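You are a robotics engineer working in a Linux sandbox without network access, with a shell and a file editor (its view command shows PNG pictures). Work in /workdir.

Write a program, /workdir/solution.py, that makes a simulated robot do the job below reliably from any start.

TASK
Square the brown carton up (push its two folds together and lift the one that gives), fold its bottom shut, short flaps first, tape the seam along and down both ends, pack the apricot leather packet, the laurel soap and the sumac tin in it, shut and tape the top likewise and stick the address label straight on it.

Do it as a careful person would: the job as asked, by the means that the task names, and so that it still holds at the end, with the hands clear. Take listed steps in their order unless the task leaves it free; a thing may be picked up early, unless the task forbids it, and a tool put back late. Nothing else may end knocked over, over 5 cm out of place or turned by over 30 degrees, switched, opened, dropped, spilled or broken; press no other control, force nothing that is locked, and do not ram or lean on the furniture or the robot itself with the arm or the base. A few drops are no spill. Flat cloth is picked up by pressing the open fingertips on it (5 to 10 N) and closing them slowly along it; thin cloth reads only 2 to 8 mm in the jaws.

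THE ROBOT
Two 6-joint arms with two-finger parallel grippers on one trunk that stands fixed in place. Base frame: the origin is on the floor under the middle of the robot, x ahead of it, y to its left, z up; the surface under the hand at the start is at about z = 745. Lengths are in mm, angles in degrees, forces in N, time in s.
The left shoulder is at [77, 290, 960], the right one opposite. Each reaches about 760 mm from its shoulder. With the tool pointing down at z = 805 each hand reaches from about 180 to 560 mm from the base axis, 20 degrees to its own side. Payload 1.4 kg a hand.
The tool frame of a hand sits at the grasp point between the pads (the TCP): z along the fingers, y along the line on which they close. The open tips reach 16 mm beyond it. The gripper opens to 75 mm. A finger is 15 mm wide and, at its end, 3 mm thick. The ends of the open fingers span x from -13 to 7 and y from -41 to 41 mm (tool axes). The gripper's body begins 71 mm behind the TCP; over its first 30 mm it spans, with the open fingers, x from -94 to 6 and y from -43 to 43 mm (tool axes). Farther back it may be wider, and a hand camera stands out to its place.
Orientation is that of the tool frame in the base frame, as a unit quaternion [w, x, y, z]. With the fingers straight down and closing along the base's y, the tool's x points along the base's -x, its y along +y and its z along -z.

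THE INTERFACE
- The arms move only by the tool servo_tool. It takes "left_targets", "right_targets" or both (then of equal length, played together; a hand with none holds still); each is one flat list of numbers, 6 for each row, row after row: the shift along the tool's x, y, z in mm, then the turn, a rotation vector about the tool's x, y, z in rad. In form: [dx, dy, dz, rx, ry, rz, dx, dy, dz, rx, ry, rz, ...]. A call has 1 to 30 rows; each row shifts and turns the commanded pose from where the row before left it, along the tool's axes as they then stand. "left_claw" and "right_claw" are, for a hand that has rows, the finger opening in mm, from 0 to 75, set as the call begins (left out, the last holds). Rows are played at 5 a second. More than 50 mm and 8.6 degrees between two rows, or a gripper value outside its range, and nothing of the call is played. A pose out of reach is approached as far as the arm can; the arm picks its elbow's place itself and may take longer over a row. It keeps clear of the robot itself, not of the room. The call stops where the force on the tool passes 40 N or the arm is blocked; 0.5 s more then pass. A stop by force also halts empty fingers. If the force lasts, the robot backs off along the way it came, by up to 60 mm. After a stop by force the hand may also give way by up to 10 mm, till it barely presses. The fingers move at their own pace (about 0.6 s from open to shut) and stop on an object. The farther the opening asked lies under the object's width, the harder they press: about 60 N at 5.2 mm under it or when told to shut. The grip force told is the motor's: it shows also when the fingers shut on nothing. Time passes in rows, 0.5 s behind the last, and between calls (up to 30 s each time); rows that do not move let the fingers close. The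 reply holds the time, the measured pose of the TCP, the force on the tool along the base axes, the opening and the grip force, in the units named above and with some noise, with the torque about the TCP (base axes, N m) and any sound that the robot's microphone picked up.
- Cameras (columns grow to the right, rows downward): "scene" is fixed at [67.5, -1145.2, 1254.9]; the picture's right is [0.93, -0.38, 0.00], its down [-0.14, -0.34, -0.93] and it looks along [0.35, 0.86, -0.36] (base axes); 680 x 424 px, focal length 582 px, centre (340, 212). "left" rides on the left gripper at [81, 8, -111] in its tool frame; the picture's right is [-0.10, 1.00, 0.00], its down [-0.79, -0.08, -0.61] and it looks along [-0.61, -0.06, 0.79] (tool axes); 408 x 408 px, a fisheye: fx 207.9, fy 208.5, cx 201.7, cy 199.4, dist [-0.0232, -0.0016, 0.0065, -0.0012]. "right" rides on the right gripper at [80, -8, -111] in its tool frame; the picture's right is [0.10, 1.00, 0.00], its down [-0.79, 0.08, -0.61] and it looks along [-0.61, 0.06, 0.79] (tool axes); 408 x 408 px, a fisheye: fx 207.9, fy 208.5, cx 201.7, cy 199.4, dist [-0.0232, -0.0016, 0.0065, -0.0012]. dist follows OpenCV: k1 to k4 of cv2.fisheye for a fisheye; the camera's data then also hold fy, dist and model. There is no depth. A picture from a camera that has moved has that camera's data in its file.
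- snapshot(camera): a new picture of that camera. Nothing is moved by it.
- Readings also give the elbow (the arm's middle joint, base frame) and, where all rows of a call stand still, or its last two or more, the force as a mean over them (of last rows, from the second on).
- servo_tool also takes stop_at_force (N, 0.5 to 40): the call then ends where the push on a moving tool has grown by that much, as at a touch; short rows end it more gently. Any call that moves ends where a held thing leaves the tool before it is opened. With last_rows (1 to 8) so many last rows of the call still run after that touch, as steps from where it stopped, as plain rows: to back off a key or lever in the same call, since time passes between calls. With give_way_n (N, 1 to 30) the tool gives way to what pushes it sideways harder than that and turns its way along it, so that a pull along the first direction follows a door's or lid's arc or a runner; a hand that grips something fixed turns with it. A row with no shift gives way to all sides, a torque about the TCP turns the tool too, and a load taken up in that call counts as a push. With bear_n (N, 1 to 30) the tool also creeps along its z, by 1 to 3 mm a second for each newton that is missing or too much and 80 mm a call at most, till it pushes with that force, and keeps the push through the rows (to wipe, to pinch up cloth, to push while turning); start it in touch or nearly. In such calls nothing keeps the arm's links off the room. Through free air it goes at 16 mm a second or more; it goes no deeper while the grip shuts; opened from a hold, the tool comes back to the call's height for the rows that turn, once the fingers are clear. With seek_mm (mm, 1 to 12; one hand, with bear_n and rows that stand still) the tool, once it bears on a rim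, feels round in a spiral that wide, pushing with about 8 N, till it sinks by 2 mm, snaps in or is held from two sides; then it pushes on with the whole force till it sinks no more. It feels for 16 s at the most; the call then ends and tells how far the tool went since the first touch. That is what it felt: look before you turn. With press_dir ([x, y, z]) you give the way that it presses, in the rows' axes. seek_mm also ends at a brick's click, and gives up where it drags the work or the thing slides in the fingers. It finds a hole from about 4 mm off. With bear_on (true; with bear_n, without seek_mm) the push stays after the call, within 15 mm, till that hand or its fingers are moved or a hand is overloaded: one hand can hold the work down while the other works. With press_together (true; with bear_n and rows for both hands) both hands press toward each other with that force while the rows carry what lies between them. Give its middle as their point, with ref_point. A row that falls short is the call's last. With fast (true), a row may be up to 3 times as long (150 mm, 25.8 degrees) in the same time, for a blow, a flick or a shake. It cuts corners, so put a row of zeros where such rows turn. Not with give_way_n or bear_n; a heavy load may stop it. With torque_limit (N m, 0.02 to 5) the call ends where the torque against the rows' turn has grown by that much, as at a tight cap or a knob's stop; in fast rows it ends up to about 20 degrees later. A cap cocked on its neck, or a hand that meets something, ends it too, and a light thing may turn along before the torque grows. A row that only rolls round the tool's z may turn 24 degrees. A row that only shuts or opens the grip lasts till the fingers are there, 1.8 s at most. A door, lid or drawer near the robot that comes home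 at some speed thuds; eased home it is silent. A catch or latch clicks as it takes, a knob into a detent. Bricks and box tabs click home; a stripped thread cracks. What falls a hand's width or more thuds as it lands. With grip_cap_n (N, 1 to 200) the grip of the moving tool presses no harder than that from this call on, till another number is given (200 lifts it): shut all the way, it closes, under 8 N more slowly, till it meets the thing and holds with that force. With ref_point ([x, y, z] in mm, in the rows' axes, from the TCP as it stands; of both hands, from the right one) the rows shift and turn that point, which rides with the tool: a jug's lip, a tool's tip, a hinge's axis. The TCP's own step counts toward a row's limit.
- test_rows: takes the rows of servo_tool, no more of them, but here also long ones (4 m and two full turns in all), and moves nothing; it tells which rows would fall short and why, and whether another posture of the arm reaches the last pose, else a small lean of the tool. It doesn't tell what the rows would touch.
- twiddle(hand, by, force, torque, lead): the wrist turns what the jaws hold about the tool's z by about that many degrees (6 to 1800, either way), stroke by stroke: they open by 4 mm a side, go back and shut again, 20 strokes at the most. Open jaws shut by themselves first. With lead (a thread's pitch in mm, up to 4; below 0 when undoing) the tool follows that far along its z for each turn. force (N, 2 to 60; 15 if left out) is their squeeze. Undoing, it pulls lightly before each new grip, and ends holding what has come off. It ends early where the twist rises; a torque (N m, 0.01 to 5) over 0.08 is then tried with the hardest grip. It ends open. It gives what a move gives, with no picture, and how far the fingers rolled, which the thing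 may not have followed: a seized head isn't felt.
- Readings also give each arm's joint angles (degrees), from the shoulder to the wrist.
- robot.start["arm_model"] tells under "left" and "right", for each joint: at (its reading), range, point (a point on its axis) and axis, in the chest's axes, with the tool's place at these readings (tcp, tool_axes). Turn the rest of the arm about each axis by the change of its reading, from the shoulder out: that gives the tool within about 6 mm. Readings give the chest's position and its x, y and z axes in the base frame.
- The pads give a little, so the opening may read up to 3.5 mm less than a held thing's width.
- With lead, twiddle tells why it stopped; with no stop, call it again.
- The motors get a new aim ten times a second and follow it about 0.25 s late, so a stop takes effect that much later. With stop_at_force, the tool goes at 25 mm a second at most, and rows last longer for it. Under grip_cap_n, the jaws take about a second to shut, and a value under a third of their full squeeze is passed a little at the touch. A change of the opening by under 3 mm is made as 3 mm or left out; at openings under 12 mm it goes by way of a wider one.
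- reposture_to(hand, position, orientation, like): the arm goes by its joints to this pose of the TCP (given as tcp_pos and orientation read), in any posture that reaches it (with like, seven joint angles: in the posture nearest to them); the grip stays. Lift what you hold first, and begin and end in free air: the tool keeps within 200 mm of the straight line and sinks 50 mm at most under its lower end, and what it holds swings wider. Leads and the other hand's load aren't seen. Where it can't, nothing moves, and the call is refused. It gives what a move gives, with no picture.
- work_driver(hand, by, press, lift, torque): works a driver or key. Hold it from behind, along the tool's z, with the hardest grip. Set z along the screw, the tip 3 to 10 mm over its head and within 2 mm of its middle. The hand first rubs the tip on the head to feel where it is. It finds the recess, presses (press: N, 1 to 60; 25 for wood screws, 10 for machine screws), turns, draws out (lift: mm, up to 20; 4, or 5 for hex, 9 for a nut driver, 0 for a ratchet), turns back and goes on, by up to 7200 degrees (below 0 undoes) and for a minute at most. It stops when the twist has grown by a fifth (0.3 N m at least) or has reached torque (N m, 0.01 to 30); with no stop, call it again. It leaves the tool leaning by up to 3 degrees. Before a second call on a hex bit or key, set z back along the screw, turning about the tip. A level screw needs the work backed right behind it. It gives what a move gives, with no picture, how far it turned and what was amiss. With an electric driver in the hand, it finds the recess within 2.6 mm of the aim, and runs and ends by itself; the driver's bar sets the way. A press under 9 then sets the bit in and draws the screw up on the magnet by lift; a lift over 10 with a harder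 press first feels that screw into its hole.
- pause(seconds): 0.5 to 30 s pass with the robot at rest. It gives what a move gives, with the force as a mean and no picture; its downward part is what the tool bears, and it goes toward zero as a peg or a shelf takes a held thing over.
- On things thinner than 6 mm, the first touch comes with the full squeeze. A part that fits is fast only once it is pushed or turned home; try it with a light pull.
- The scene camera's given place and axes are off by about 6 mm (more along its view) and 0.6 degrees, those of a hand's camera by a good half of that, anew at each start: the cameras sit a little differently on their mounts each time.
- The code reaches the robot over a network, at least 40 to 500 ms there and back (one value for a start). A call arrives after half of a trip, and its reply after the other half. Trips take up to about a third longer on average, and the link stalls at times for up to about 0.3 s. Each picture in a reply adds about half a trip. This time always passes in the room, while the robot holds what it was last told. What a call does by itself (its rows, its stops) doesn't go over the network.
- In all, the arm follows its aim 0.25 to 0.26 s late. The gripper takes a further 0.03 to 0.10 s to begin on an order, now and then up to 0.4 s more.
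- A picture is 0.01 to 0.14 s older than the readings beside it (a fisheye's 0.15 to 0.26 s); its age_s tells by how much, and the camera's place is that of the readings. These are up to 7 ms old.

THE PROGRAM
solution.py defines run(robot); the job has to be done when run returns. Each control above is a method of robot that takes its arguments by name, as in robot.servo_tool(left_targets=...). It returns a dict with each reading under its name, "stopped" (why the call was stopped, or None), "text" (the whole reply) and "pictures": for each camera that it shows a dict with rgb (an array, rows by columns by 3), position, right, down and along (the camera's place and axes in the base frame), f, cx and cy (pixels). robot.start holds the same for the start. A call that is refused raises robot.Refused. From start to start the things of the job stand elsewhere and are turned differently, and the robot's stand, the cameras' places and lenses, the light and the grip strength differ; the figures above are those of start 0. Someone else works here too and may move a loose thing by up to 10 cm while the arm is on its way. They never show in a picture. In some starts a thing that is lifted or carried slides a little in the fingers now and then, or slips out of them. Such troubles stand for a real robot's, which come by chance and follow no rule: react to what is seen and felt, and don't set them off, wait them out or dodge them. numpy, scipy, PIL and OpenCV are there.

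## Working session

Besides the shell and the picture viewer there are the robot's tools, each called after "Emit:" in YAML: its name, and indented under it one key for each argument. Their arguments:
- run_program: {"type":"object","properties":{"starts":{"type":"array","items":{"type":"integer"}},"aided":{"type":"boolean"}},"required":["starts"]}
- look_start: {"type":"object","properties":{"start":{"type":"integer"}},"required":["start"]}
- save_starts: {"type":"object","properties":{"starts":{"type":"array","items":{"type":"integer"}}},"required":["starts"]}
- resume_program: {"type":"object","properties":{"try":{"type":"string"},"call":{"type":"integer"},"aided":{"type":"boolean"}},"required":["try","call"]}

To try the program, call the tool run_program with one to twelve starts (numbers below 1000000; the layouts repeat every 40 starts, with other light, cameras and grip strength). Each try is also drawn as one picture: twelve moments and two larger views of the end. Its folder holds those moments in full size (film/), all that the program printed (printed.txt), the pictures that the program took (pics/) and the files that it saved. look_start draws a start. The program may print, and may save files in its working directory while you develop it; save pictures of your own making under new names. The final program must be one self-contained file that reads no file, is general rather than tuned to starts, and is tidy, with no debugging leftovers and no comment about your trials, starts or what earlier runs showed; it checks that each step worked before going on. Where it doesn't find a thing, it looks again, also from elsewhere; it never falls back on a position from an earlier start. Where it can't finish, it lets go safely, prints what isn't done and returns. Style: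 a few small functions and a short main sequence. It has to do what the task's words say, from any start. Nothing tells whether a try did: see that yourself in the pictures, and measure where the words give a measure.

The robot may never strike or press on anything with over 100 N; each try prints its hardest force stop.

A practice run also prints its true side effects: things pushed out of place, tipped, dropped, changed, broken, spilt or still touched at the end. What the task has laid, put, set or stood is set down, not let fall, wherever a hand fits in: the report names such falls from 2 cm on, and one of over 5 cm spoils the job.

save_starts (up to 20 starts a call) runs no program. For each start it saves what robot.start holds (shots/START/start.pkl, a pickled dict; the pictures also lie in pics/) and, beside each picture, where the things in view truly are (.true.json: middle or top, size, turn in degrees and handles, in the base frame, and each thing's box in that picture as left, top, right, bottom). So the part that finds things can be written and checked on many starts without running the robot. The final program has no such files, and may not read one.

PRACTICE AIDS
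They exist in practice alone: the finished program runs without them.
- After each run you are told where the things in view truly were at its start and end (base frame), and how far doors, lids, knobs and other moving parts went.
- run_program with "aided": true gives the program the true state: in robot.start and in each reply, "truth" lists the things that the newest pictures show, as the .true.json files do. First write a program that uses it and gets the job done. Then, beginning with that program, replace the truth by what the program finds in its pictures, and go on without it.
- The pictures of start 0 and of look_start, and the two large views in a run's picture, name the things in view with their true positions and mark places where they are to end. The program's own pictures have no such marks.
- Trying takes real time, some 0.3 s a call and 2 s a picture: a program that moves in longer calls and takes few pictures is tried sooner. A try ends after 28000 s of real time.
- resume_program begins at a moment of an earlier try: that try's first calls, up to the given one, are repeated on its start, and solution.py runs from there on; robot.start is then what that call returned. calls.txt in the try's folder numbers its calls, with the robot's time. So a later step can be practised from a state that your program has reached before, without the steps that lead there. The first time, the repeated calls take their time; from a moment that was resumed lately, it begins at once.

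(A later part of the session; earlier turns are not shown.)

```bash
cd /workdir; ls; ls runs | tail -30; wc -l src/*.py; cat src/h_tape.py
```

```text
dev
pics
runs
shots
solution.py
src
start0
v
084_start3
084_start37
084_start39
084_start7
084_start8
084_start9
085_start41
085_start49
085_start50
085_start51
085_start53
085_start61
085_start66
085_start73
085_start75
085_start77
085_start78
085_start79
086_start101
086_start106
086_start115
086_start117
086_start15
086_start20
086_start40
086_start48
086_start52
086_start89
086_start90
086_start91
   618 src/a_core.py
   190 src/c_vision.py
    98 src/d_survey.py
   117 src/d_trays.py
    55 src/e_carton.py
   241 src/f_square.py
   234 src/g_fold.py
   312 src/h_tape.py
    94 src/i_turn.py
   113 src/j_pack.py
   145 src/k_label.py
    72 src/m_main.py
  2289 total


# ---------------------------------------------------------------- taping

ROLLER = np.array([103, -59, 34.0])
GUN_BALLS = [(0, 0, 34, 56), (103, -59, 22, 13), (103, -59, 46, 13), (70, -35, 12, 22), (70, -35, 45, 20),
             *[(x, -27.5, 32, 20) for x in (-90, -120, -150, -172)]]
HOLD = 22
GUN_GRIP = tip([-72, -27.5, 12], ry(-40) @ DOWN)
CROSSWISE = (-80, -90, -70, -100)  # half way round, as far as the wrist can turn the gun in one go
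TOP_GRIPS = [tip([-78, -27.5, 12], ry(lean) @ rz(about) @ DOWN) for lean in (0, -10, 10, 20) for about in (180, 0)]


def hold_gun(bot, held):
    """Notes how the gun lies in the right hand."""
    bot.known["held"] = held
    balls = [(*at(held, ball[:3]), ball[3]) for ball in GUN_BALLS]
    bot.arm["right"].carry("gun", 4.0, at(held, [-10, -10, 30]), at(held, ROLLER), balls)


def rolling(bot, x, z, angle):
    """The right hand's pose with the gun's roller at this place over the seam and its nose down by the angle."""
    return bot.known["box"] @ pose([x, 0, z], ry(angle) @ rx(90)) @ pose(-ROLLER) @ inv(bot.known["held"])


def handle_rim(view):
    """The outline of the gun's red handle, whose end fills the middle of the right camera's picture."""
    red = cv2.morphologyEx(np.uint8(shades(view)[..., 0] > 0.4), cv2.MORPH_OPEN, np.ones((5, 5)))
    rims = [rim for rim in cv2.findContours(red, cv2.RETR_EXTERNAL, cv2.CHAIN_APPROX_NONE)[0] if len(rim) > 250]
    if not rims or view.opening < 15:
        raise Trouble("the tape gun is not in the hand")
    return max(rims, key=cv2.contourArea)


def check_gun(bot):
    """Measures how far the gun has turned (degrees) and slid (mm) in the fingers; returns the picture too."""
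    def slid(x):
        return pose(R=ry(x[0] - 1)) @ held @ pose([x[1] - 1, 0, 0])

    def misfit(x):
        return [cv2.pointPolygonTest(rim, uv, True) for uv in view.pixels(at(view.hand @ slid(x), points)).tolist()]

    view, (held, points), x = bot.look("right"), bot.known["gripped"], np.ones(2)
    rim = handle_rim(view)
    view.covered = [cv2.convexHull(rim)]
    for scale in (20, 2):
        x = least_squares(misfit, x, loss="cauchy", f_scale=scale, diff_step=0.05).x
    dbg("slid", x - 1)
    hold_gun(bot, slid(x))
    return np.abs(x - 1), view


def grip_gun(bot, grip):
    bot.go("right", shifted(grip, 60 * UP), 50)
    bot.settle("right", shifted(grip, 35 * UP))
    bot.move(right=grip, speed=50, hold=2)
    if not 17 < bot.grip("right", 0, 7) < 27:
        raise Trouble("the tape gun's handle is not between the fingers")


def lay_gun(bot, G):
    """Lowers the gun to this place and lets go of it."""
    down = G @ inv(bot.known["held"])
    bot.move(right=shifted(down, 15 * UP), speed=50, hold=2)
    bot.move(right=shifted(down, 2 * UP), speed=20, hold=1)
    bot.arm["right"].carry()
    note(bot, "gun", G)
    bot.move(right=down, hold=3)
    bot.grip("right", 50)
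    bot.move(right=shifted(down, 70 * UP), speed=80)


def gun_ease(bot, G):
    """How well the hand can take the gun up for work while the carton stands at either of its places."""
    bot.room["places"] = [part for B in PLACES.values() for part in panels(B, [90, 90, 50, 50], [0] * 4)]
    ease = bot.ease("right", [shifted(G @ GUN_GRIP, z * UP) for z in (70, 0)], ("gun", "gun tray", "table", "left"))
    del bot.room["places"]
    return ease


def gun_room(bot, G):
    """How far the gun at G keeps from the other things."""
    balls = np.array(GUN_BALLS)
    return (bot.spaces(at(G, balls[:, :3]), ("gun", "gun tray", "table", "trunk")) - balls[:, 3]).min()


def gun_places(bot, angles):
    """Places on the tray where the gun can lie at one of the angles; those with more room come first."""
    def room(T):
        inside = half - np.abs(at(inv(tray) @ T, body[:, :3])[:, :2]) - body[:, 3:]
        return min(inside.min(), gun_room(bot, T), T[1, 3] - bot.known["edge"] - 10)

    tray, half, body = bot.known["gun tray"], np.divide(TRAYS["gun tray"][3], 2), np.array(GUN_BALLS[:5])
    for angle in angles:
        places = [pose(at(tray, [x, y, 0]), rz(angle)) for x in range(-110, 111, 10) for y in range(-70, 71, 10)]
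        yield from (T for T in sorted(places, key=room)[:-9:-1] if room(T) > 7)


def shift_gun(bot, places):
    """Takes the lying gun from above, and lays it down at the first of the places that the hand gets it to."""
    def ways():
        for to in places:
            swing = [shifted(blend(G, to, s), 55 * UP) for s in np.linspace(0, 1, 7)]
            if min(gun_room(bot, T) for T in swing) > 5:
                yield from ([T @ grip for T in (swing[0], G, *swing, to)] for grip in TOP_GRIPS)

    G = bot.known["gun"]
    _, grip, *swing, end = bot.choose("right", ways(), ("gun", "gun tray", "table"), enough=15)
    grip_gun(bot, grip)
    hold_gun(bot, inv(grip) @ G)
    bot.known["rack"] = end @ inv(grip) @ G
    del bot.room["gun"]
    bot.move(right=swing, speed=60, spin=25)
    snap(bot, "turned")
    lay_gun(bot, bot.known["rack"])
    return see(bot, "right", "gun")


def rack_gun(bot):
    """Looks at the gun, and turns it on its tray if the hand could not take it up for work as it lies."""
    bot.go("left", REST)
    bot.grip("right", 50)
    G = see(bot, "right", "gun")
    if "held" not in bot.known:
        bot.known["gun home"] = bot.known["rack"] = G
    if abs(heading(G[:3, 0])) > 120:
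        G = shift_gun(bot, gun_places(bot, CROSSWISE))
    if gun_ease(bot, G) < 0 or abs(heading(G[:3, 0])) > 60:
        shift_gun(bot, (T for T in gun_places(bot, (0, 10, -10, 20, -20, 30)) if gun_ease(bot, T) > 20))


def lift_gun(bot):
    rack_gun(bot)
    G = bot.known["gun"]
    grip_gun(bot, G @ GUN_GRIP)
    view = bot.look("right")
    eye, held = inv(G) @ view.T, inv(view.hand) @ G
    rays = view.bearings(handle_rim(view)[::6, 0]) @ eye[:3, :3].T
    bot.known["gripped"] = held, rays * (-182 - eye[0, 3]) / rays[:, :1] + eye[:3, 3]
    hold_gun(bot, held)
    del bot.room["gun"]
    bot.move(right=shifted(G @ GUN_GRIP, 90 * UP), speed=60)
    bot.go("right", shifted(rolling(bot, 60, 50, 50), -170 * bot.known["box"][:3, 1]), hold=2)


def take_gun(bot):
    """Takes the gun by its handle and stands it up; takes it anew if it turns in the fingers."""
    for n in range(5):
        try:
            lift_gun(bot)
            if (check_gun(bot)[0] < [2 + n, 3.5 + n]).all():
                return
            put_gun(bot)
        except Dropped as trouble:
            print(trouble)
            note(bot, "gun", pose(at(bot.arm["right"].true(), bot.known["held"][:3, 3]), bot.known["gun"][:3, :3]))
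    raise Trouble("the tape gun keeps slipping in the fingers")


def put_gun(bot):
    """Lays the gun back on its tray."""
    if bot.arm["right"].thing == "gun":
        bot.go("right", shifted(bot.known["rack"] @ inv(bot.known["held"]), 70 * UP), hold=2)
        with contextlib.suppress(Trouble):
            check_gun(bot)
        lay_gun(bot, bot.known["rack"])


def return_gun(bot):
    """Sees to it that the gun lies as it was found."""
    if "held" not in bot.known:
        return
    home = bot.known["gun home"]
    bot.grip("right", 50)
    G = see(bot, "right", "gun")
    for _ in range(4):
        far, askew = gap(G, home)
        if far < 20 and askew < 12:
            return
        G = shift_gun(bot, gun_places(bot, CROSSWISE) if askew > 130 else [home])
    raise Trouble("the tape gun does not get back to its place")


def hold_down(bot, x, bearing, tilt, steps):
    """Presses on the top with the left hand's open fingertips, one on each long flap."""
    def on(z):
        return tip(at(B, [x, 0, z]), B[:3, :3] @ hand(bearing, tilt), x=4)

    B = bot.known["box"]
    bot.go("left", on(steps[0][0] + 25), 75)
    bot.arm["left"].carry(contact=(4, 0, 16))
    for z, force in steps:
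        bot.move(left=on(z), left_push=-force * UP, speed=30, hold=1)
    note_box(bot, B, SHUT)


def lift_off(bot):
    left = bot.arm["left"]
    bot.move(left=left.goal, left_push=0 * UP, hold=1)
    bot.move(left=[shifted(left.goal, bot.known["box"][:3, :3] @ by) for by in ([-10, 10, 14], [-20, 140, 35])], speed=80)
    left.carry()


def roll(bot, x, z, angle, along=0, up=0, tries=1):
    """Leads the roller to a place over the seam with this push, and tells where it got to."""
    B, left, right, off = bot.known["box"], bot.arm["left"], bot.arm["right"], np.zeros(3)
    brace = dict(left=left.goal, left_push=B[:3, :3] @ [-0.4 * along, 0, -HOLD]) if left.push.any() else {}
    for _ in range(tries):
        aim = shifted(rolling(bot, x, z, angle), B[:3, :3] @ [-off[0], bot.known["aside"], -off[2]])
        if not bot.move(right=aim, right_push=B[:3, :3] @ [along, 0, up], speed=30, spin=15, hold=2, **brace):
            raise Trouble("the tape gun is stuck")
        got = at(inv(B) @ right.true(), right.contact)
        bot.known["aside"] = np.clip(bot.known["aside"] - 0.7 * got[1], -25, 25)
        off = (got - [x, 0, z]) * [along == 0, 0, up == 0] * 0.8
        dbg(bot.robot.n, np.array([x, z, angle]), got, right.felt() @ B[:3, :3])
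    return got


def lay_tape(bot, where, way):
    """Presses the roller along the way, and again harder unless the tape is heard to come off its roll."""
    bot.heard = ""
    for harder in (1, 1.4):
        for x, z, angle, along, up in way:
            got = roll(bot, x, z, angle, harder * along, harder * up, 2 if up == 0 else 1)
            if np.abs(got - [x, 0, z]).max() > 22:
                raise Trouble(f"the roller has lost {where}")
        if "rip" in bot.heard:
            return
    raise Trouble(f"no tape is laid on {where}")


def see_seam(bot):
    """Measures the carton from the hand that holds the gun, so that the arm's errors drop out."""
    def model(x):
        return panels(moved(B, x), SHUT, bot.known["lower"], bot.known["corner"])

    B = bot.known["box"]
    x, quality = fit([check_gun(bot)[1]], model, (7, 7, 1.5, 5))
    if quality < 0.3:
        raise Trouble("the seam is not to be seen")
    note_box(bot, moved(B, x), SHUT)


def tape_far_end(bot):
    hold_down(bot, -76, -42, 38, ((100, 0), (86, 5), (74, 9), (63, 13), (60, HOLD)))
    bot.go("right", rolling(bot, 160, 10, 66), hold=3)
    see_seam(bot)
    roll(bot, 138, 4, 73, tries=2)
    end = roll(bot, 126, 4, 76, -2, tries=2)[0]
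    lay_tape(bot, "the far end", [(end - 3, z, angle, -5.5, 0) for z, angle in ((4, 76), (26, 72), (46, 68))])
    snap(bot, "far")
    roll(bot, end, 52, 65, -1)
    roll(bot, end + 2, 76, 64)
    return end - 11.5


def tape_seam(bot, edge):
    for x in np.arange(edge - 12, edge - 40, -9):
        roll(bot, x, 80, 65, tries=2)
        top = roll(bot, x, 71, 65, up=-2)[2]
        if top > 62:
            break
    lay_tape(bot, "the top", [(x, top, 65, -1, -7), (x - 28, top, 66, -1.5, -9)])
    lift_off(bot)
    check_gun(bot)
    lay_tape(bot, "the top", [(x, top, angle, -0.5, -7.5) for x, angle in ((40, 52), (-30, 48), (-101, 47))])
    return top - 11.5


def tape_near_end(bot, top):
    hold_down(bot, 35, -70, 45, ((63, 0), (60, HOLD)))
    roll(bot, -108, top + 12, 46, up=-2)
    for x in (-130, -140, -150):
        roll(bot, x, top + 10, 45)
        if roll(bot, x, top - 9, 44)[2] < top + 3:
            break
    end = roll(bot, -127, top - 9, 44, 1.5, tries=2)[0]
    lay_tape(bot, "the near end", [(end + 2, top - down, angle, 5.5, 0) for down, angle in ((9, 44), (28, 43), (46, 43))])
    return end


def cut_tape(bot, end, top):
    """Tips the blade onto the tape; if that does not part it, it parts as the gun is drawn away."""
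    bot.heard = ""
    for out, angle in ((-2, 49), (0, 55), (4, 62), (8, 68)):
        if "snap" not in bot.heard:
            roll(bot, end - out, top - 44, angle, 4)
    snap(bot, "cut")
    roll(bot, end - 18, top - 40, 55)
    roll(bot, end - 18, top + 50, 50)
    roll(bot, end - 8, top + 95, 44)
    lift_off(bot)


def tape(bot):
    """Rolls one strip up the far wall, along the seam and down the near wall, cuts it, and looks at it."""
    if not bot.known.get("rolled"):
        centre_box(bot)
        take_gun(bot)
        doubt(bot)
        bot.known["aside"] = 0
        top = tape_seam(bot, tape_far_end(bot))
        cut_tape(bot, tape_near_end(bot, top), top)
        bot.known["rolled"] = True
    put_gun(bot)
    views = see_box(bot, favour=0.035)
    bot.known["rolled"] = False
    seam = [plan_view([view], bot.known["box"] @ pose([0, 0, 59]), range(-100, 101, 5), (-6, 0, 6)) for view in views]
    covered = colours(np.array(seam))["orange"].max((0, 2))
    dbg("seam", covered.round(1), bot.known["upper"])
    if covered.mean() < 0.9 or bot.known["upper"][2:].min() < 80:
        raise Trouble("the tape does not hold the seam")
```

```bash
cd /workdir; cat runs/086_start117/printed.txt | head -50; echo; grep -n "" runs/086_start117/dev.txt | sed -n 1,260p | cut -c1-170
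```

```text
705 tape: the roller has lost the top
769 tape: the roller has lost the top
1025 Done.

1:{'carton': [1.27, 0.53], 'soap': [1.16, 0.6], 'tin': [1.19, 0.5], 'packet': [0.7, 0.54], 'label': [1.02, 0.51], 'gun': [1.42, 0.52]}
2:edge -360 256
3:checkpoint 0_survey at call 36
4:36  l [378.  86. 952.] e[0. 0. 0.] a0 P[ 0.1 -0.  -0.5] w75 r [ 454. -151.  976.] e[0. 0. 0.] a0 P[-0.4 -0.1  0.9] w75
5:      soap[ 518 -239  766]y99t0 B178 Bb0 Bt0 Fb0 Ft0 L2 Lb0 R2 Rb-0 acket[443 517 760]y-78t0 c tin[ 418 -250  763]y95t0 e gun[ 444 -117  779]y-175t0 label[578 546 825]y
6:rim [ -0. 122.  21.] [ 0.  0. -1.]
7:48 rim l [ 380.  367. 1003.] e[-0. -1.  1.] a0 P[-0.   0.3 -0.4] w0 r [ 458. -277.  767.] e[-2.  0.  1.] a0 P[0.  0.  0.2] w5
8:     Lt0 c tin[ 418 -249  763]y95t0 eeder[610 553 787]y-78t0
9:51 slid l [ 380.  367. 1004.] e[ 0. -1.  1.] a0 P[-0.   0.3 -0.4] w0 r [ 449. -426.  766.] e[2. 1. 0.] a1 P[-0.1 -3.2 -1.3] w5
10:      soap[ 510 -393  766]y94t0 c tin[ 410 -394  763]y90t0 e gun[ 447 -265  779]y180t0
11:53 slid l [ 380.  367. 1004.] e[ 0. -1.  2.] a0 P[-0.   0.3 -0.4] w0 r [ 449. -427.  767.] e[4. 1. 1.] a1 P[-0.3 -3.1 -1.5] w5
12:      soap[ 510 -394  766]y94t0 c tin[ 410 -395  763]y90t0
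13:gun tray [ 452.3 -300.9  740.6] -179.0 0.68
14:checkpoint 1_make_room at call 60
15:60  l [ 380.  367. 1004.] e[ 0. -1.  2.] a0 P[ 0.   0.3 -0.7] w0 r [ 395. -302.  935.] e[ 0.  1. -0.] a1 P[-0.6 -0.3  1.5] w21
16:      soap[ 510 -393  766]y94t0
17:gun [ 412.6 -268.4  750.1] -179.0 1.37 0.61
18:73 turned l [ 381.  367. 1004.] e[ 0. -1.  2.] a0 P[ 0.1  0.3 -0.9] w0 r [ 331. -374.  835.] e[-0. -1.  1.] a0 P[ 0.1 -0.2 -0.3] w22
19:     e gun[ 351 -231  835]y-81t1
20:gun [ 368.4 -261.3  750.7] -80.0 1.44 0.66
21:90 turned l [ 380.  367. 1005.] e[ 0. -1.  3.] a1 P[ 0.2  0.3 -1.3] w0 r [ 564. -318.  831.] e[-1.  1. -3.] a1 P[ 1.3 -0.2 -1.3] w22
22:     e gun[ 437 -277  826]y-1t1
23:gun [ 475.3 -261.2  748.4] -1.0 1.43 0.61
24:checkpoint 2_rack_gun at call 99
25:99  l [ 380.  367. 1005.] e[ 0. -1.  3.] a1 P[ 0.2  0.3 -1.3] w0 r [ 477. -268.  883.] e[-0.  0. -2.] a0 P[0.2 0.  0.6] w50
26:     Rt-0 e gun[ 437 -277  779]y-2t0
27:flat [465.4 243.1] -87.0 1.25 0.55
28:roomy [424.9 180.1] -65.0 20 now -123
29:flat [416.8 179.5] -63.0 1.28 0.57
30:tilt 48 z 3.3215611041611055 width 6.0
31:138 bent l [443. 139. 775.] e[-1.  0.  7.] a1 P[  0.9  -0.1 -21.8] w50 r [388.  33. 827.] e[ 4. -2. -2.] a1 P[1.4 0.1 5.8] w2
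32:     Bb-58
33:checkpoint 3_hook_flap at call 141
34:141  l [445. 137. 813.] e[ 1. -2.  4.] a1 P[ 1.  -0.1 -2.7] w50 r [337.  10. 826.] e[ 0. -1. -1.] a0 P[-0.8 -0.9  1.1] w21
35:     Bb-28
36:152 lifted l [328. 249. 781.] e[-2. -3.  6.] a2 P[  4.6  -6.3 -13.1] w0 r [370.  57. 891.] e[  4. -12.  -9.] a4 P[-1.8  4.6  3.6] w3
37:     B147 Bb-43 L33
38:checkpoint 4_lift_wall at call 159
39:159  l [346. 124. 940.] e[ 0. -0. -0.] a0 P[-0.   0.  -0.4] w0 r [334. -41. 918.] e[-1. -1.  1.] a0 P[ 0.2  0.1 -0.3] w30
40:     B169 Bb-28 C[426 174 747]y-63t0 L11
41:floor 3.435307067638501
42:177 over l [354. 308. 952.] e[3. 2. 3.] a0 P[ 1.3 -1.6 -3.7] w0 r [486.  62. 846.] e[  1. -13.  14.] a3 P[ 0.1  2.2 -6.1] w0
43:     B45 C[476  94 747]y-63t0 L135 R135
44:checkpoint 5_push_folds at call 183
45:183  l [332. 129. 998.] e[ 0. -0.  1.] a0 P[ 0.2 -0.1 -1.1] w0 r [391. -31. 997.] e[-1. -2. -0.] a0 P[ 0.2  0.3 -0.3] w0
46:     B88 C[476  93 747]y-63t0 L92 R92
47:box [0.438, 0.208]
48:checkpoint 6_stand_up at call 203
49:203  l [ 327.   14. 1101.] e[ 1.  1. -3.] a1 P[-0.5 -0.   1.2] w40 r [ 304. -125. 1103.] e[ 0.  0. -1.] a1 P[0.1 0.1 0.1] w0
50:     B91 Bb-27 C[ 403 -153  876]y11t90 L89 R89
51:10:-2/-6 25:-15/-8 40:-1/-9 55:1/-1 70:-10/3 85:-6/2 100:-6/-0 115:-3/-2 130:-2/-2 145:-2/-3 160:-1/1 166:1/4 166:1/5 227 free l [467. -71. 877.] e[ 0. -1. -1.] a0 P[ 
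52:     B92 C[ 401 -154  877]y13t90 L88 Lb3 R88 Rb97
53:14:5/-8 27:0/-6 42:1/-8 57:-0/-9 72:-1/-10 87:-2/-9 102:-6/-5 117:-2/-1 132:0/5 147:-5/5 158:-3/5 158:-3/5 254 free l [309. -87. 885.] e[-1. -3.  2.] a1 P[0.  0.7 0.1]
54:     B93 Bb-28 C[ 395 -158  876]y12t90 Ft1 L87 Lb97 R87
55:box [0.477, 0.402, 0.44]
56:checkpoint 7_fold_short at call 269
57:269  l [ 323.   10. 1109.] e[-1.  0.  3.] a1 P[ 0.5 -0.2 -0.9] w34 r [ 300. -127. 1106.] e[-0.  1. -0.] a1 P[0.3 0.1 0.1] w0
58:12:2/-5 27:2/-5 42:4/-5 56:-2/-5 71:-4/-6 86:-4/-7 90:-0/-8 90:-0/-8 289 free l [382. -96. 941.] e[-1.  1. -1.] a1 P[0.1 0.1 0.2] w2 r [ 374. -108. 1026.] e[-1. -0. -2
59:     B92 Bb-27 Bt2 C[ 395 -156  876]y11t90 Fb53 Ft-1 L88 Lb95 R88
60:-17:-14/5 -2:-21/8 13:-10/0 28:-4/-4 43:0/-6 58:-2/-9 73:-6/-10 88:-3/-10 90:-1/-11 90:-1/-11 312 free l [ 372.  -49. 1030.] e[ 1. -0.  2.] a0 P[ 0.1 -0.3 -0.5] w50 r 
61:     B93 Bb53 C[ 396 -159  876]y12t90 Ft2 L87 R87
62:box [0.454, 0.323, 0.403]
63:checkpoint 8_fold_long at call 322
64:322  l [ 319.    9. 1109.] e[0. 2. 2.] a0 P[-0.3  0.1  0.3] w50 r [ 295. -131. 1105.] e[ 0.  1. -2.] a0 P[-0.1 -0.6  0.8] w70
65:     Bt-1
66:gun [ 474.9 -261.1  748.7] -1.0 1.38 0.64
67:slid [ 0.1 -0.5]
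68:slid [ 0.1 -0.7]
69:350 [138   4  73] [136.   -1.5   1.3] [ 0.4  0.5 -0.5]
70:351 [138   4  73] [138.7  -0.2   3.3] [ 0.2  0.2 -0.1]
71:352 [126   4  76] [125.4  -0.4   1.2] [-1.9  0.2 -0.2]
72:353 [126   4  76] [125.3  -0.7   1.1] [-2.2  0.   0.3]
73:354 [122.3   4.   76. ] [123.3   0.    1.5] [-5.6  0.1 -0.1]
74:355 [122.3   4.   76. ] [123.   -0.4   2.3] [-5.6 -0.1  0.4]
75:356 [122.3  26.   72. ] [122.6  -2.7  17.9] [-5.7  0.1  0.9]
76:  call 357 heard: rip
77:357 [122.3  26.   72. ] [121.7  -1.7  25.2] [-5.1  0.7  0.3]
78:358 [122.3  46.   68. ] [121.6   0.4  37.7] [-5.7 -0.   1.3]
79:  call 359 heard: rip
80:359 [122.3  46.   68. ] [121.3   0.7  44.6] [-6.2 -0.4  1.9]
81:360 far l [307. -98. 935.] e[-3. -3. -2.] a1 P[  2.1   1.2 -21.5] w74 r [502. -49. 925.] e[-0. -5. -8.] a1 P[-5.9 -1.7  1.9] w22
82:     Bb90 Bt2 C[ 395 -155  877]y12t90 Fb90 e gun[ 498  -58 1071]y10t90
83:361 [125.3  52.   65. ] [123.2   0.9  45. ] [-1.3 -0.1  1.3]
84:362 [127.3  76.   64. ] [126.    3.4  72.5] [ 0.1 -0.1  0.4]
85:363 [101.8  80.   65. ] [100.4   0.8  77.2] [-0.3 -0.4  1. ]
86:364 [101.8  80.   65. ] [100.5   0.2  78.6] [-0.2 -0.2  0.8]
87:  call 365 heard: rip
88:365 [101.8  71.   65. ] [103.1   1.4  70.2] [-0.4 -0.2 -1.7]
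89:366 [101.8  70.2  65. ] [103.8   0.6  71. ] [-1.6 -0.5 -6.4]
90:  call 367 heard: rip
91:367 [73.8 70.2 66. ] [74.6  0.  71.2] [-2.  -0.6 -8.1]
92:slid [ 0.  -0.9]
93:  call 371 heard: rip, rip
94:371 [40.  70.2 52. ] [43.1 -0.4 71.6] [-1.  -0.2 -7.3]
95:  call 372 heard: rip, rip
96:372 [-30.   70.2  48. ] [-26.4  -2.8  72.3] [-0.3  0.5 -8.1]
97:  call 373 heard: rip, rip
98:373 [-101.    70.2   47. ] [-97.    0.   70.4] [-2.1 -1.1 -6. ]
99:  call 378 heard: rip
100:378 [-108.    70.7   46. ] [-105.1    1.6   71.4] [-2.6 -1.9  0.6]
101:379 [-130.    68.7   45. ] [-134.5    0.4   61.8] [-1.3 -1.3  2. ]
102:380 [-130.    49.7   44. ] [-131.6    1.6   46.9] [-1.7 -1.7  2.1]
103:381 [-127.    49.7   44. ] [-131.6    3.9   44. ] [ 0.3 -1.9  1.7]
104:382 [-127.    49.7   44. ] [-131.6   -0.3   47. ] [-0.2 -2.2  2.4]
105:  call 383 heard: rip
106:383 [-129.6   49.7   44. ] [-130.1   -1.3   48.4] [ 5.7 -0.2 -0.3]
107:384 [-129.6   49.7   44. ] [-130.2   -1.6   48.7] [ 5.8 -0.1 -0.4]
108:  call 385 heard: rip
109:385 [-129.6   30.7   43. ] [-130.     1.9   34.1] [ 6.5  0.5 -1. ]
110:386 [-129.6   30.7   43. ] [-130.5    2.3   31.1] [ 5.6 -0.5  0. ]
111:  call 387 heard: rip
112:387 [-129.6   12.7   43. ] [-130.8    1.4   16.3] [ 5.6 -0.6  0.1]
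113:388 [-129.6   12.7   43. ] [-131.1    1.3   13.8] [ 5.2 -0.8  0.4]
114:  call 389 heard: snap
115:389 [-129.6   14.7   49. ] [-131.6   -2.    13.3] [ 3.6 -1.   0.5]
116:390 cut l [411. -68. 932.] e[-7.  1. -8.] a2 P[ -2.    0.8 -20.3] w74 r [ 256. -107.  894.] e[-3.  4. -1.] a1 P[ 3.7 -0.2  0.5] w22
117:     C[ 395 -155  876]y12t90 e gun[ 205 -124 1027]y13t91
118:391 [-149.6   18.7   55. ] [-150.1   -5.1   16.1] [ 0.1  0.1 -0.2]
119:392 [-149.6  108.7   50. ] [-150.9    0.1  102.8] [-2.2 -2.4  3.2]
120:393 [-139.6  153.7   44. ] [-143.2   -0.6  148.2] [-1.5 -1.4  2.2]
121:slid [-0.1  0.3]
122:box [0.481, 0.403]
123:seam [1. 1. 1. 1. 1. 1. 1. 1. 1. 1. 1. 1. 1. 1. 1. 1. 1. 1. 1. 1. 1. 1. 1. 1. 1. 1. 1. 1. 1. 1. 1. 1. 1. 1. 1. 1. 1. 1. 1. 1. 1.] [90. 90. 90. 90.]
124:checkpoint 9_tape at call 412
125:412  l [ 317.    8. 1106.] e[-2.  1. -3.] a1 P[-0.1  0.1  0.5] w74 r [ 295. -131. 1107.] e[ 1.  1. -2.] a0 P[-0.5 -0.8  1.2] w50
126:     Bt1 C[ 396 -157  876]y12t90 e gun[ 424 -278  779]y-1t0
127:span [[-93.3  78.9  30.5]
128: [-92.  -76.5  33.2]]
129:422 up l [ 410.   51. 1013.] e[-4. -1. -1.] a1 P[-2.  -6.8  1.2] w67 r [ 373.  -97. 1015.] e[0. 3. 0.] a1 P[2.2 6.9 0.9] w67
130:     C[ 387 -108  920]y-16t90 Ft1
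131:box [0.451, 0.228]
132:checkpoint 10_lay_on_end at call 437
133:437  l [ 343.   47. 1037.] e[-1.  2.  0.] a0 P[-0.2 -0.1  0.5] w67 r [ 332.  -90. 1037.] e[ 0. -0. -0.] a0 P[ 0.5  0.6 -1.1] w67
134:     C[ 463 -127  858]y75t87 Rb96 Rt1
135:445 tipped l [331. -18. 978.] e[-1.  1. -1.] a1 P[ 0.2 -0.2 -0.3] w3 r [ 382. -367. 1001.] e[ 2.  1. -1.] a0 P[-0.1 -0.2 -0.1] w67
136:     Bt-1 C[ 415 -156  866]y-167t87 Lb93 Rb95
137:box [0.477, 0.26]
138:checkpoint 11_set_upright at call 458
139:458  l [ 366.    7. 1033.] e[ 0. -0. -0.] a0 P[-0.9  0.6  1. ] w34 r [ 345. -122. 1030.] e[ 1. -1. -3.] a0 P[-0.4 -0.1  0.5] w67
140:     Bt1 C[ 454 -149  802]y-167t90 Rb94
141:packet [431.  523.6 741.2] 103.0 1.18 0.63
142:packet [430.6 524.8 741.1] 103.0 1.04 0.63
143:473 gripped l [431. 521. 767.] e[-0. -1. -3.] a0 P[-0.1  0.2  0.4] w50 r [ 380. -369. 1000.] e[-0. -1. -2.] a0 P[-0.2  0.2  1.3] w67
144:     acket[442 517 760]y-78t0
145:479 in l [ 439. -100.  781.] e[-1.  2. -4.] a0 P[-0.2  0.2  0.9] w50 r [ 380. -369. 1000.] e[-0. -1. -2.] a0 P[-0.2  0.2  1. ] w67
146:     Rb93 acket[ 442 -109  775]y-166t17
147:packet inside 0.61 [ -2.7 -34.4 -57.4]
148:soap [ 516.6 -386.3  740.8] 94.0 1.17 0.63
149:soap [ 514.9 -387.   738.7] 93.0 1.19 0.73
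150:498 gripped l [ 382.  365. 1002.] e[ 2. -3. -1.] a0 P[-0.   0.6 -0.2] w61 r [ 513. -384.  766.] e[-1. -0. -4.] a0 P[ 0.1 -0.   0.8] w46
151:      soap[ 508 -393  766]y92t0 Lb90 Rb90 acket[ 441 -109  762]y-167t0
152:502 in l [ 382.  365. 1001.] e[ 2. -3. -1.] a0 P[ 0.   0.4 -0.4] w61 r [425. -41. 789.] e[5. 2. 4.] a1 P[-0.6 -0.  -0.8] w46
153:      soap[426 -47 784]y-168t16 Rt-2
154:soap inside 1.2 [  6.6  33.4 -57.4]
155:tin [ 414.2 -388.4  744.1] -5.0 1.27 0.62
156:tin [ 419.9 -388.   742.3] -0.0 0.82 0.57
157:522 gripped l [ 381.  366. 1002.] e[ 1. -2. -0.] a0 P[ 0.   0.4 -0.4] w61 r [ 418. -389.  768.] e[ 5. -1.  1.] a1 P[-1.7  0.2  2.5] w53
158:      soap[436 -39 767]y-166t4 c tin[ 411 -396  763]y90t0 e gun[ 425 -279  779]y-1t0
159:527 in l [ 381.  366. 1002.] e[ 1. -2. -0.] a0 P[ 0.1  0.3 -0.4] w61 r [482. -26. 783.] e[ 1. -0.  1.] a1 P[-0.9 -0.5  0.6] w53
160:      soap[427 -41 765]y-168t0 Lt-1 c tin[482 -33 779]y105t15
161:tin inside 0.94 [ 56.   33.  -57.4]
162:box [0.492]
163:checkpoint 12_pack at call 542
164:542  l [ 382.  367. 1001.] e[ 2. -1. -1.] a0 P[ 0.1  0.2 -0.6] w61 r [ 340. -119. 1030.] e[-1.  0. -1.] a0 P[-0.4 -0.7  1. ] w60
165:      soap[427 -41 765]y-169t0 C[ 455 -148  802]y-167t90 Rt-1 acket[ 442 -110  762]y-167t0 c tin[482 -30 765]y108t0
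166:9:-4/-4 24:-18/-12 39:-1/-10 54:3/-1 69:-10/4 84:-8/3 99:-6/-0 114:-4/-2 129:-1/-2 144:-1/-2 159:-2/-1 166:2/5 166:0/5 567 free l [511. -65. 802.] e[-4. -4. -2.] a1 P
167:      soap[421 -45 765]y-169t0 C[ 449 -152  802]y-167t90 Ft0 Lt98 Rt2 acket[ 437 -113  762]y-167t0 c tin[476 -33 765]y108t0
168:12:4/-7 25:0/-6 40:2/-9 55:-2/-11 70:-2/-7 85:-2/-8 100:6/-7 112:-6/-3 127:-6/1 142:-2/4 157:-2/3 158:-3/4 158:-3/3 596 free l [351. -77. 808.] e[ 0.  0. -1.] a0 P[ 0
169:      soap[423 -39 764]y-166t0 Bt-8 C[ 450 -148  802]y-167t90 Rt97 acket[ 441 -106  762]y-165t0 c tin[477 -24 765]y111t0
170:box [0.513, 0.439, 0.473]
171:checkpoint 13_fold_short at call 608
172:608  l [ 362.    9. 1033.] e[-1. -1.  1.] a0 P[ 1.  -0.3 -1.6] w34 r [ 343. -119. 1030.] e[-0. -1. -2.] a0 P[ 0.2  0.4 -0.3] w0
173:     Bt-1
174:13:3/-7 27:3/-6 42:3/-6 57:-1/-6 72:-1/-7 87:-3/-8 90:-0/-9 90:-0/-9 629 free l [435. -86. 865.] e[-1.  1. -2.] a1 P[ 0.  -0.1  0. ] w2 r [427. -99. 953.] e[-1. -1.  
175:      soap[423 -37 764]y-167t0 C[ 450 -146  802]y-167t90 Ft53 acket[ 440 -104  762]y-165t0 c tin[478 -22 765]y110t0
176:9:-1/-5 24:3/-5 39:2/-6 54:-2/-6 69:-3/-7 84:-6/-8 90:-1/-9 90:-1/-9 650 free l [409. -41. 951.] e[ 0. -1. -1.] a0 P[-0.5  0.6  0.7] w50 r [ 452. -145.  852.] e[1. 2.
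177:      soap[423 -38 764]y-166t0 Bt53 C[ 450 -147  802]y-167t90 Ft50 acket[ 441 -105  762]y-165t0 c tin[478 -23 765]y111t0
178:box [0.547, 0.381, 0.462]
179:checkpoint 14_fold_long at call 660
180:660  l [ 359.   10. 1034.] e[-1. -0.  3.] a0 P[ 1.1 -0.4 -1.7] w50 r [ 341. -120. 1029.] e[ 2. -1. -2.] a0 P[ 0.5  0.9 -1.4] w70
181:gun [ 462.8 -262.4  749. ] -0.0 1.39 0.63
182:slid [ 0.6 -0.1]
183:slid [1.7 4.2]
184:688 [138   4  73] [136.7  -1.4   3.4] [ 0.2  0.4 -0.6]
185:689 [138   4  73] [137.1  -0.1   3.5] [ 0.2  0.3 -0.5]
186:690 [126   4  76] [129.8  -1.8   3.8] [-1.8  0.5 -0.7]
187:691 [126   4  76] [129.6  -1.4   3.5] [-1.7  0.8 -1.2]
188:692 [126.6   4.   76. ] [126.2   0.7   0.6] [-4.9  0.8 -1.3]
189:693 [126.6   4.   76. ] [126.    0.9   1.7] [-5.4  0.1 -0.3]
190:  call 694 heard: rip
191:694 [126.6  26.   72. ] [122.4  -0.   20.4] [-5.2  0.3 -0.2]
192:695 [126.6  26.   72. ] [122.4   1.4  24.9] [-5.4 -0.1  0.5]
193:696 [126.6  46.   68. ] [121.9   2.2  39.5] [-5.2 -0.1  0.6]
194:  call 697 heard: rip
195:697 [126.6  46.   68. ] [121.8   0.7  44.7] [-5.5 -0.4  1.1]
196:698 far l [347. -81. 858.] e[-10.   3.  -4.] a4 P[  5.3  -1.3 -28.2] w74 r [548. -37. 848.] e[-5. -0. -6.] a1 P[-5.2 -1.6  1.1] w22
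197:     B92 Bt90 C[ 449 -147  802]y-168t90 Ft53 L88 acket[ 440 -104  762]y-165t0 aflet[818  94 878]y-94t0 e gun[545 -49 995]y14t90
198:699 [129.6  52.   65. ] [123.9  -0.7  45.4] [-0.8 -0.2  0.2]
199:700 [131.6  76.   64. ] [127.4   0.5  71.8] [ 0.4  0.1 -0.3]
200:701 [106.1  80.   65. ] [106.3  -0.8  75.7] [-0.3 -0.2  0.3]
201:702 [106.1  80.   65. ] [107.   -1.4  80.1] [-0.1  0.1 -0.3]
202:703 [106.1  71.   65. ] [109.8  -2.6  67.3] [-0.8 -0.1 -1.4]
203:704 [106.1  67.3  65. ] [111.5  -1.2  68. ] [-1.6  0.1 -6.7]
204:705 [78.1 67.3 66. ] [108.6  -6.3  68.6] [-3.9 -0.3 -7.8]
205:TROUBLE tape: the roller has lost the top
206:['tape', 'tape_seam', 'lay_tape']
207:706 trouble l [347. -82. 858.] e[-10.   3.  -5.] a4 P[  3.7  -1.6 -28.2] w74 r [536. -47. 871.] e[32. -3.  1.] a5 P[-3.7 -1.2 -7.8] w22
208:     Bt91 Ft46 Rt98 e gun[ 512  -59 1015]y10t89
209:  call 708 heard: snap
210:slid [1.9 4.7]
211:box [0.372, 0.512]
212:gun [ 461.8 -260.5  748.6] 1.0 1.39 0.61
213:slid [ 0.2 -0.9]
214:slid [2.4 2.8]
215:752 [138   4  73] [135.5  -0.4   4.5] [ 0.3  0.3 -0.3]
216:753 [138   4  73] [137.6  -0.5   3.1] [ 0.3  0.1 -0. ]
217:754 [126   4  76] [130.4  -0.1   4.8] [-1.9  0.3 -0.5]
218:755 [126   4  76] [130.4  -0.1   5.1] [-1.9  0.4 -0.7]
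219:756 [127.4   4.   76. ] [126.8   0.9   4.2] [-4.8  0.6 -1.2]
220:757 [127.4   4.   76. ] [127.    2.7   3.2] [-5.2 -0.  -0.4]
221:  call 758 heard: rip
222:758 [127.4  26.   72. ] [124.   -2.   21.2] [-5.3 -0.   0.1]
223:759 [127.4  26.   72. ] [124.2  -1.   25. ] [-5.3 -0.   0.2]
224:  call 760 heard: rip
225:760 [127.4  46.   68. ] [123.8  -0.6  39.6] [-5.4 -0.   0.3]
226:761 [127.4  46.   68. ] [124.    0.2  45.8] [-5.3  0.   0.1]
227:762 far l [347. -78. 856.] e[-9.  5. -6.] a4 P[  4.7  -1.1 -27.4] w74 r [550. -39. 849.] e[-3. -1. -5.] a1 P[-5.2 -1.2  0.1] w22
228:     Bt90 C[ 449 -146  802]y-168t90 Ft53 R88 Rt97 e gun[545 -49 999]y15t91
229:763 [130.4  52.   65. ] [125.5   0.6  47.8] [-0.7  0.   0.1]
230:764 [132.4  76.   64. ] [130.7  -0.2  76.7] [ 0.4  0.3 -0.6]
231:765 [106.9  80.   65. ] [110.   -1.8  77.7] [ 0.   0.3 -0.2]
232:766 [106.9  80.   65. ] [108.   -0.8  79.2] [ 0.1  0.4 -0.6]
233:767 [106.9  71.   65. ] [110.6  -2.5  67.4] [-0.4  0.2 -1.6]
234:768 [106.9  67.4  65. ] [113.  -2.  67.] [-0.9  0.8 -7.7]
235:769 [78.9 67.4 66. ] [110.8  -8.4  66.3] [-4.7 -0.7 -6.1]
236:TROUBLE tape: the roller has lost the top
237:['tape', 'tape_seam', 'lay_tape']
238:770 trouble l [347. -78. 858.] e[-9.  5. -5.] a4 P[  3.3  -1.5 -27.7] w74 r [539. -50. 869.] e[34. -6. -1.] a6 P[-4.4 -1.7 -6.1] w22
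239:     Ft46 e gun[ 512  -58 1015]y8t88
240:  call 772 heard: snap
241:slid [2.9 2.7]
242:box [0.364, 0.501]
243:gun [ 458.4 -260.1  749.1] 1.0 1.37 0.62
244:slid [ 0.3 -0.1]
245:slid [0.2 0.2]
246:818 [138   4  73] [134.9   0.1   4.6] [ 0.6  0.6 -1.3]
247:819 [138   4  73] [138.   -0.1   3.2] [ 0.8  0.7 -1.4]
248:820 [126   4  76] [126.7   0.7   4.2] [-1.5  0.4 -1.1]
249:821 [126   4  76] [126.4   1.1   3.9] [-1.6  0.3 -0.9]
250:  call 822 heard: rip, snap, rip
251:822 [123.4   4.   76. ] [125.2  -0.    6.4] [-5.   0.5 -1.4]
252:823 [123.4   4.   76. ] [124.2   2.4   4.9] [-5.4 -0.2 -0.2]
253:  call 824 heard: rip
254:824 [123.4  26.   72. ] [123.1  -0.8  22.4] [-5.8 -0.4  0.5]
255:825 [123.4  26.   72. ] [123.1  -1.3  27.8] [-5.3  0.2 -0.5]
256:  call 826 heard: rip
257:826 [123.4  46.   68. ] [122.8  -0.6  42.2] [-5.6 -0.2  0.1]
258:827 [123.4  46.   68. ] [123.3   0.   47.3] [-5.4 -0.  -0.3]
259:828 far l [356. -85. 862.] e[-1. -3. -1.] a0 P[  2.1   0.8 -21.8] w74 r [548. -41. 854.] e[-0.  1. -2.] a0 P[-5.2 -1.3 -0.3] w22
260:     Ft90 e gun[544 -53 997]y17t92
```

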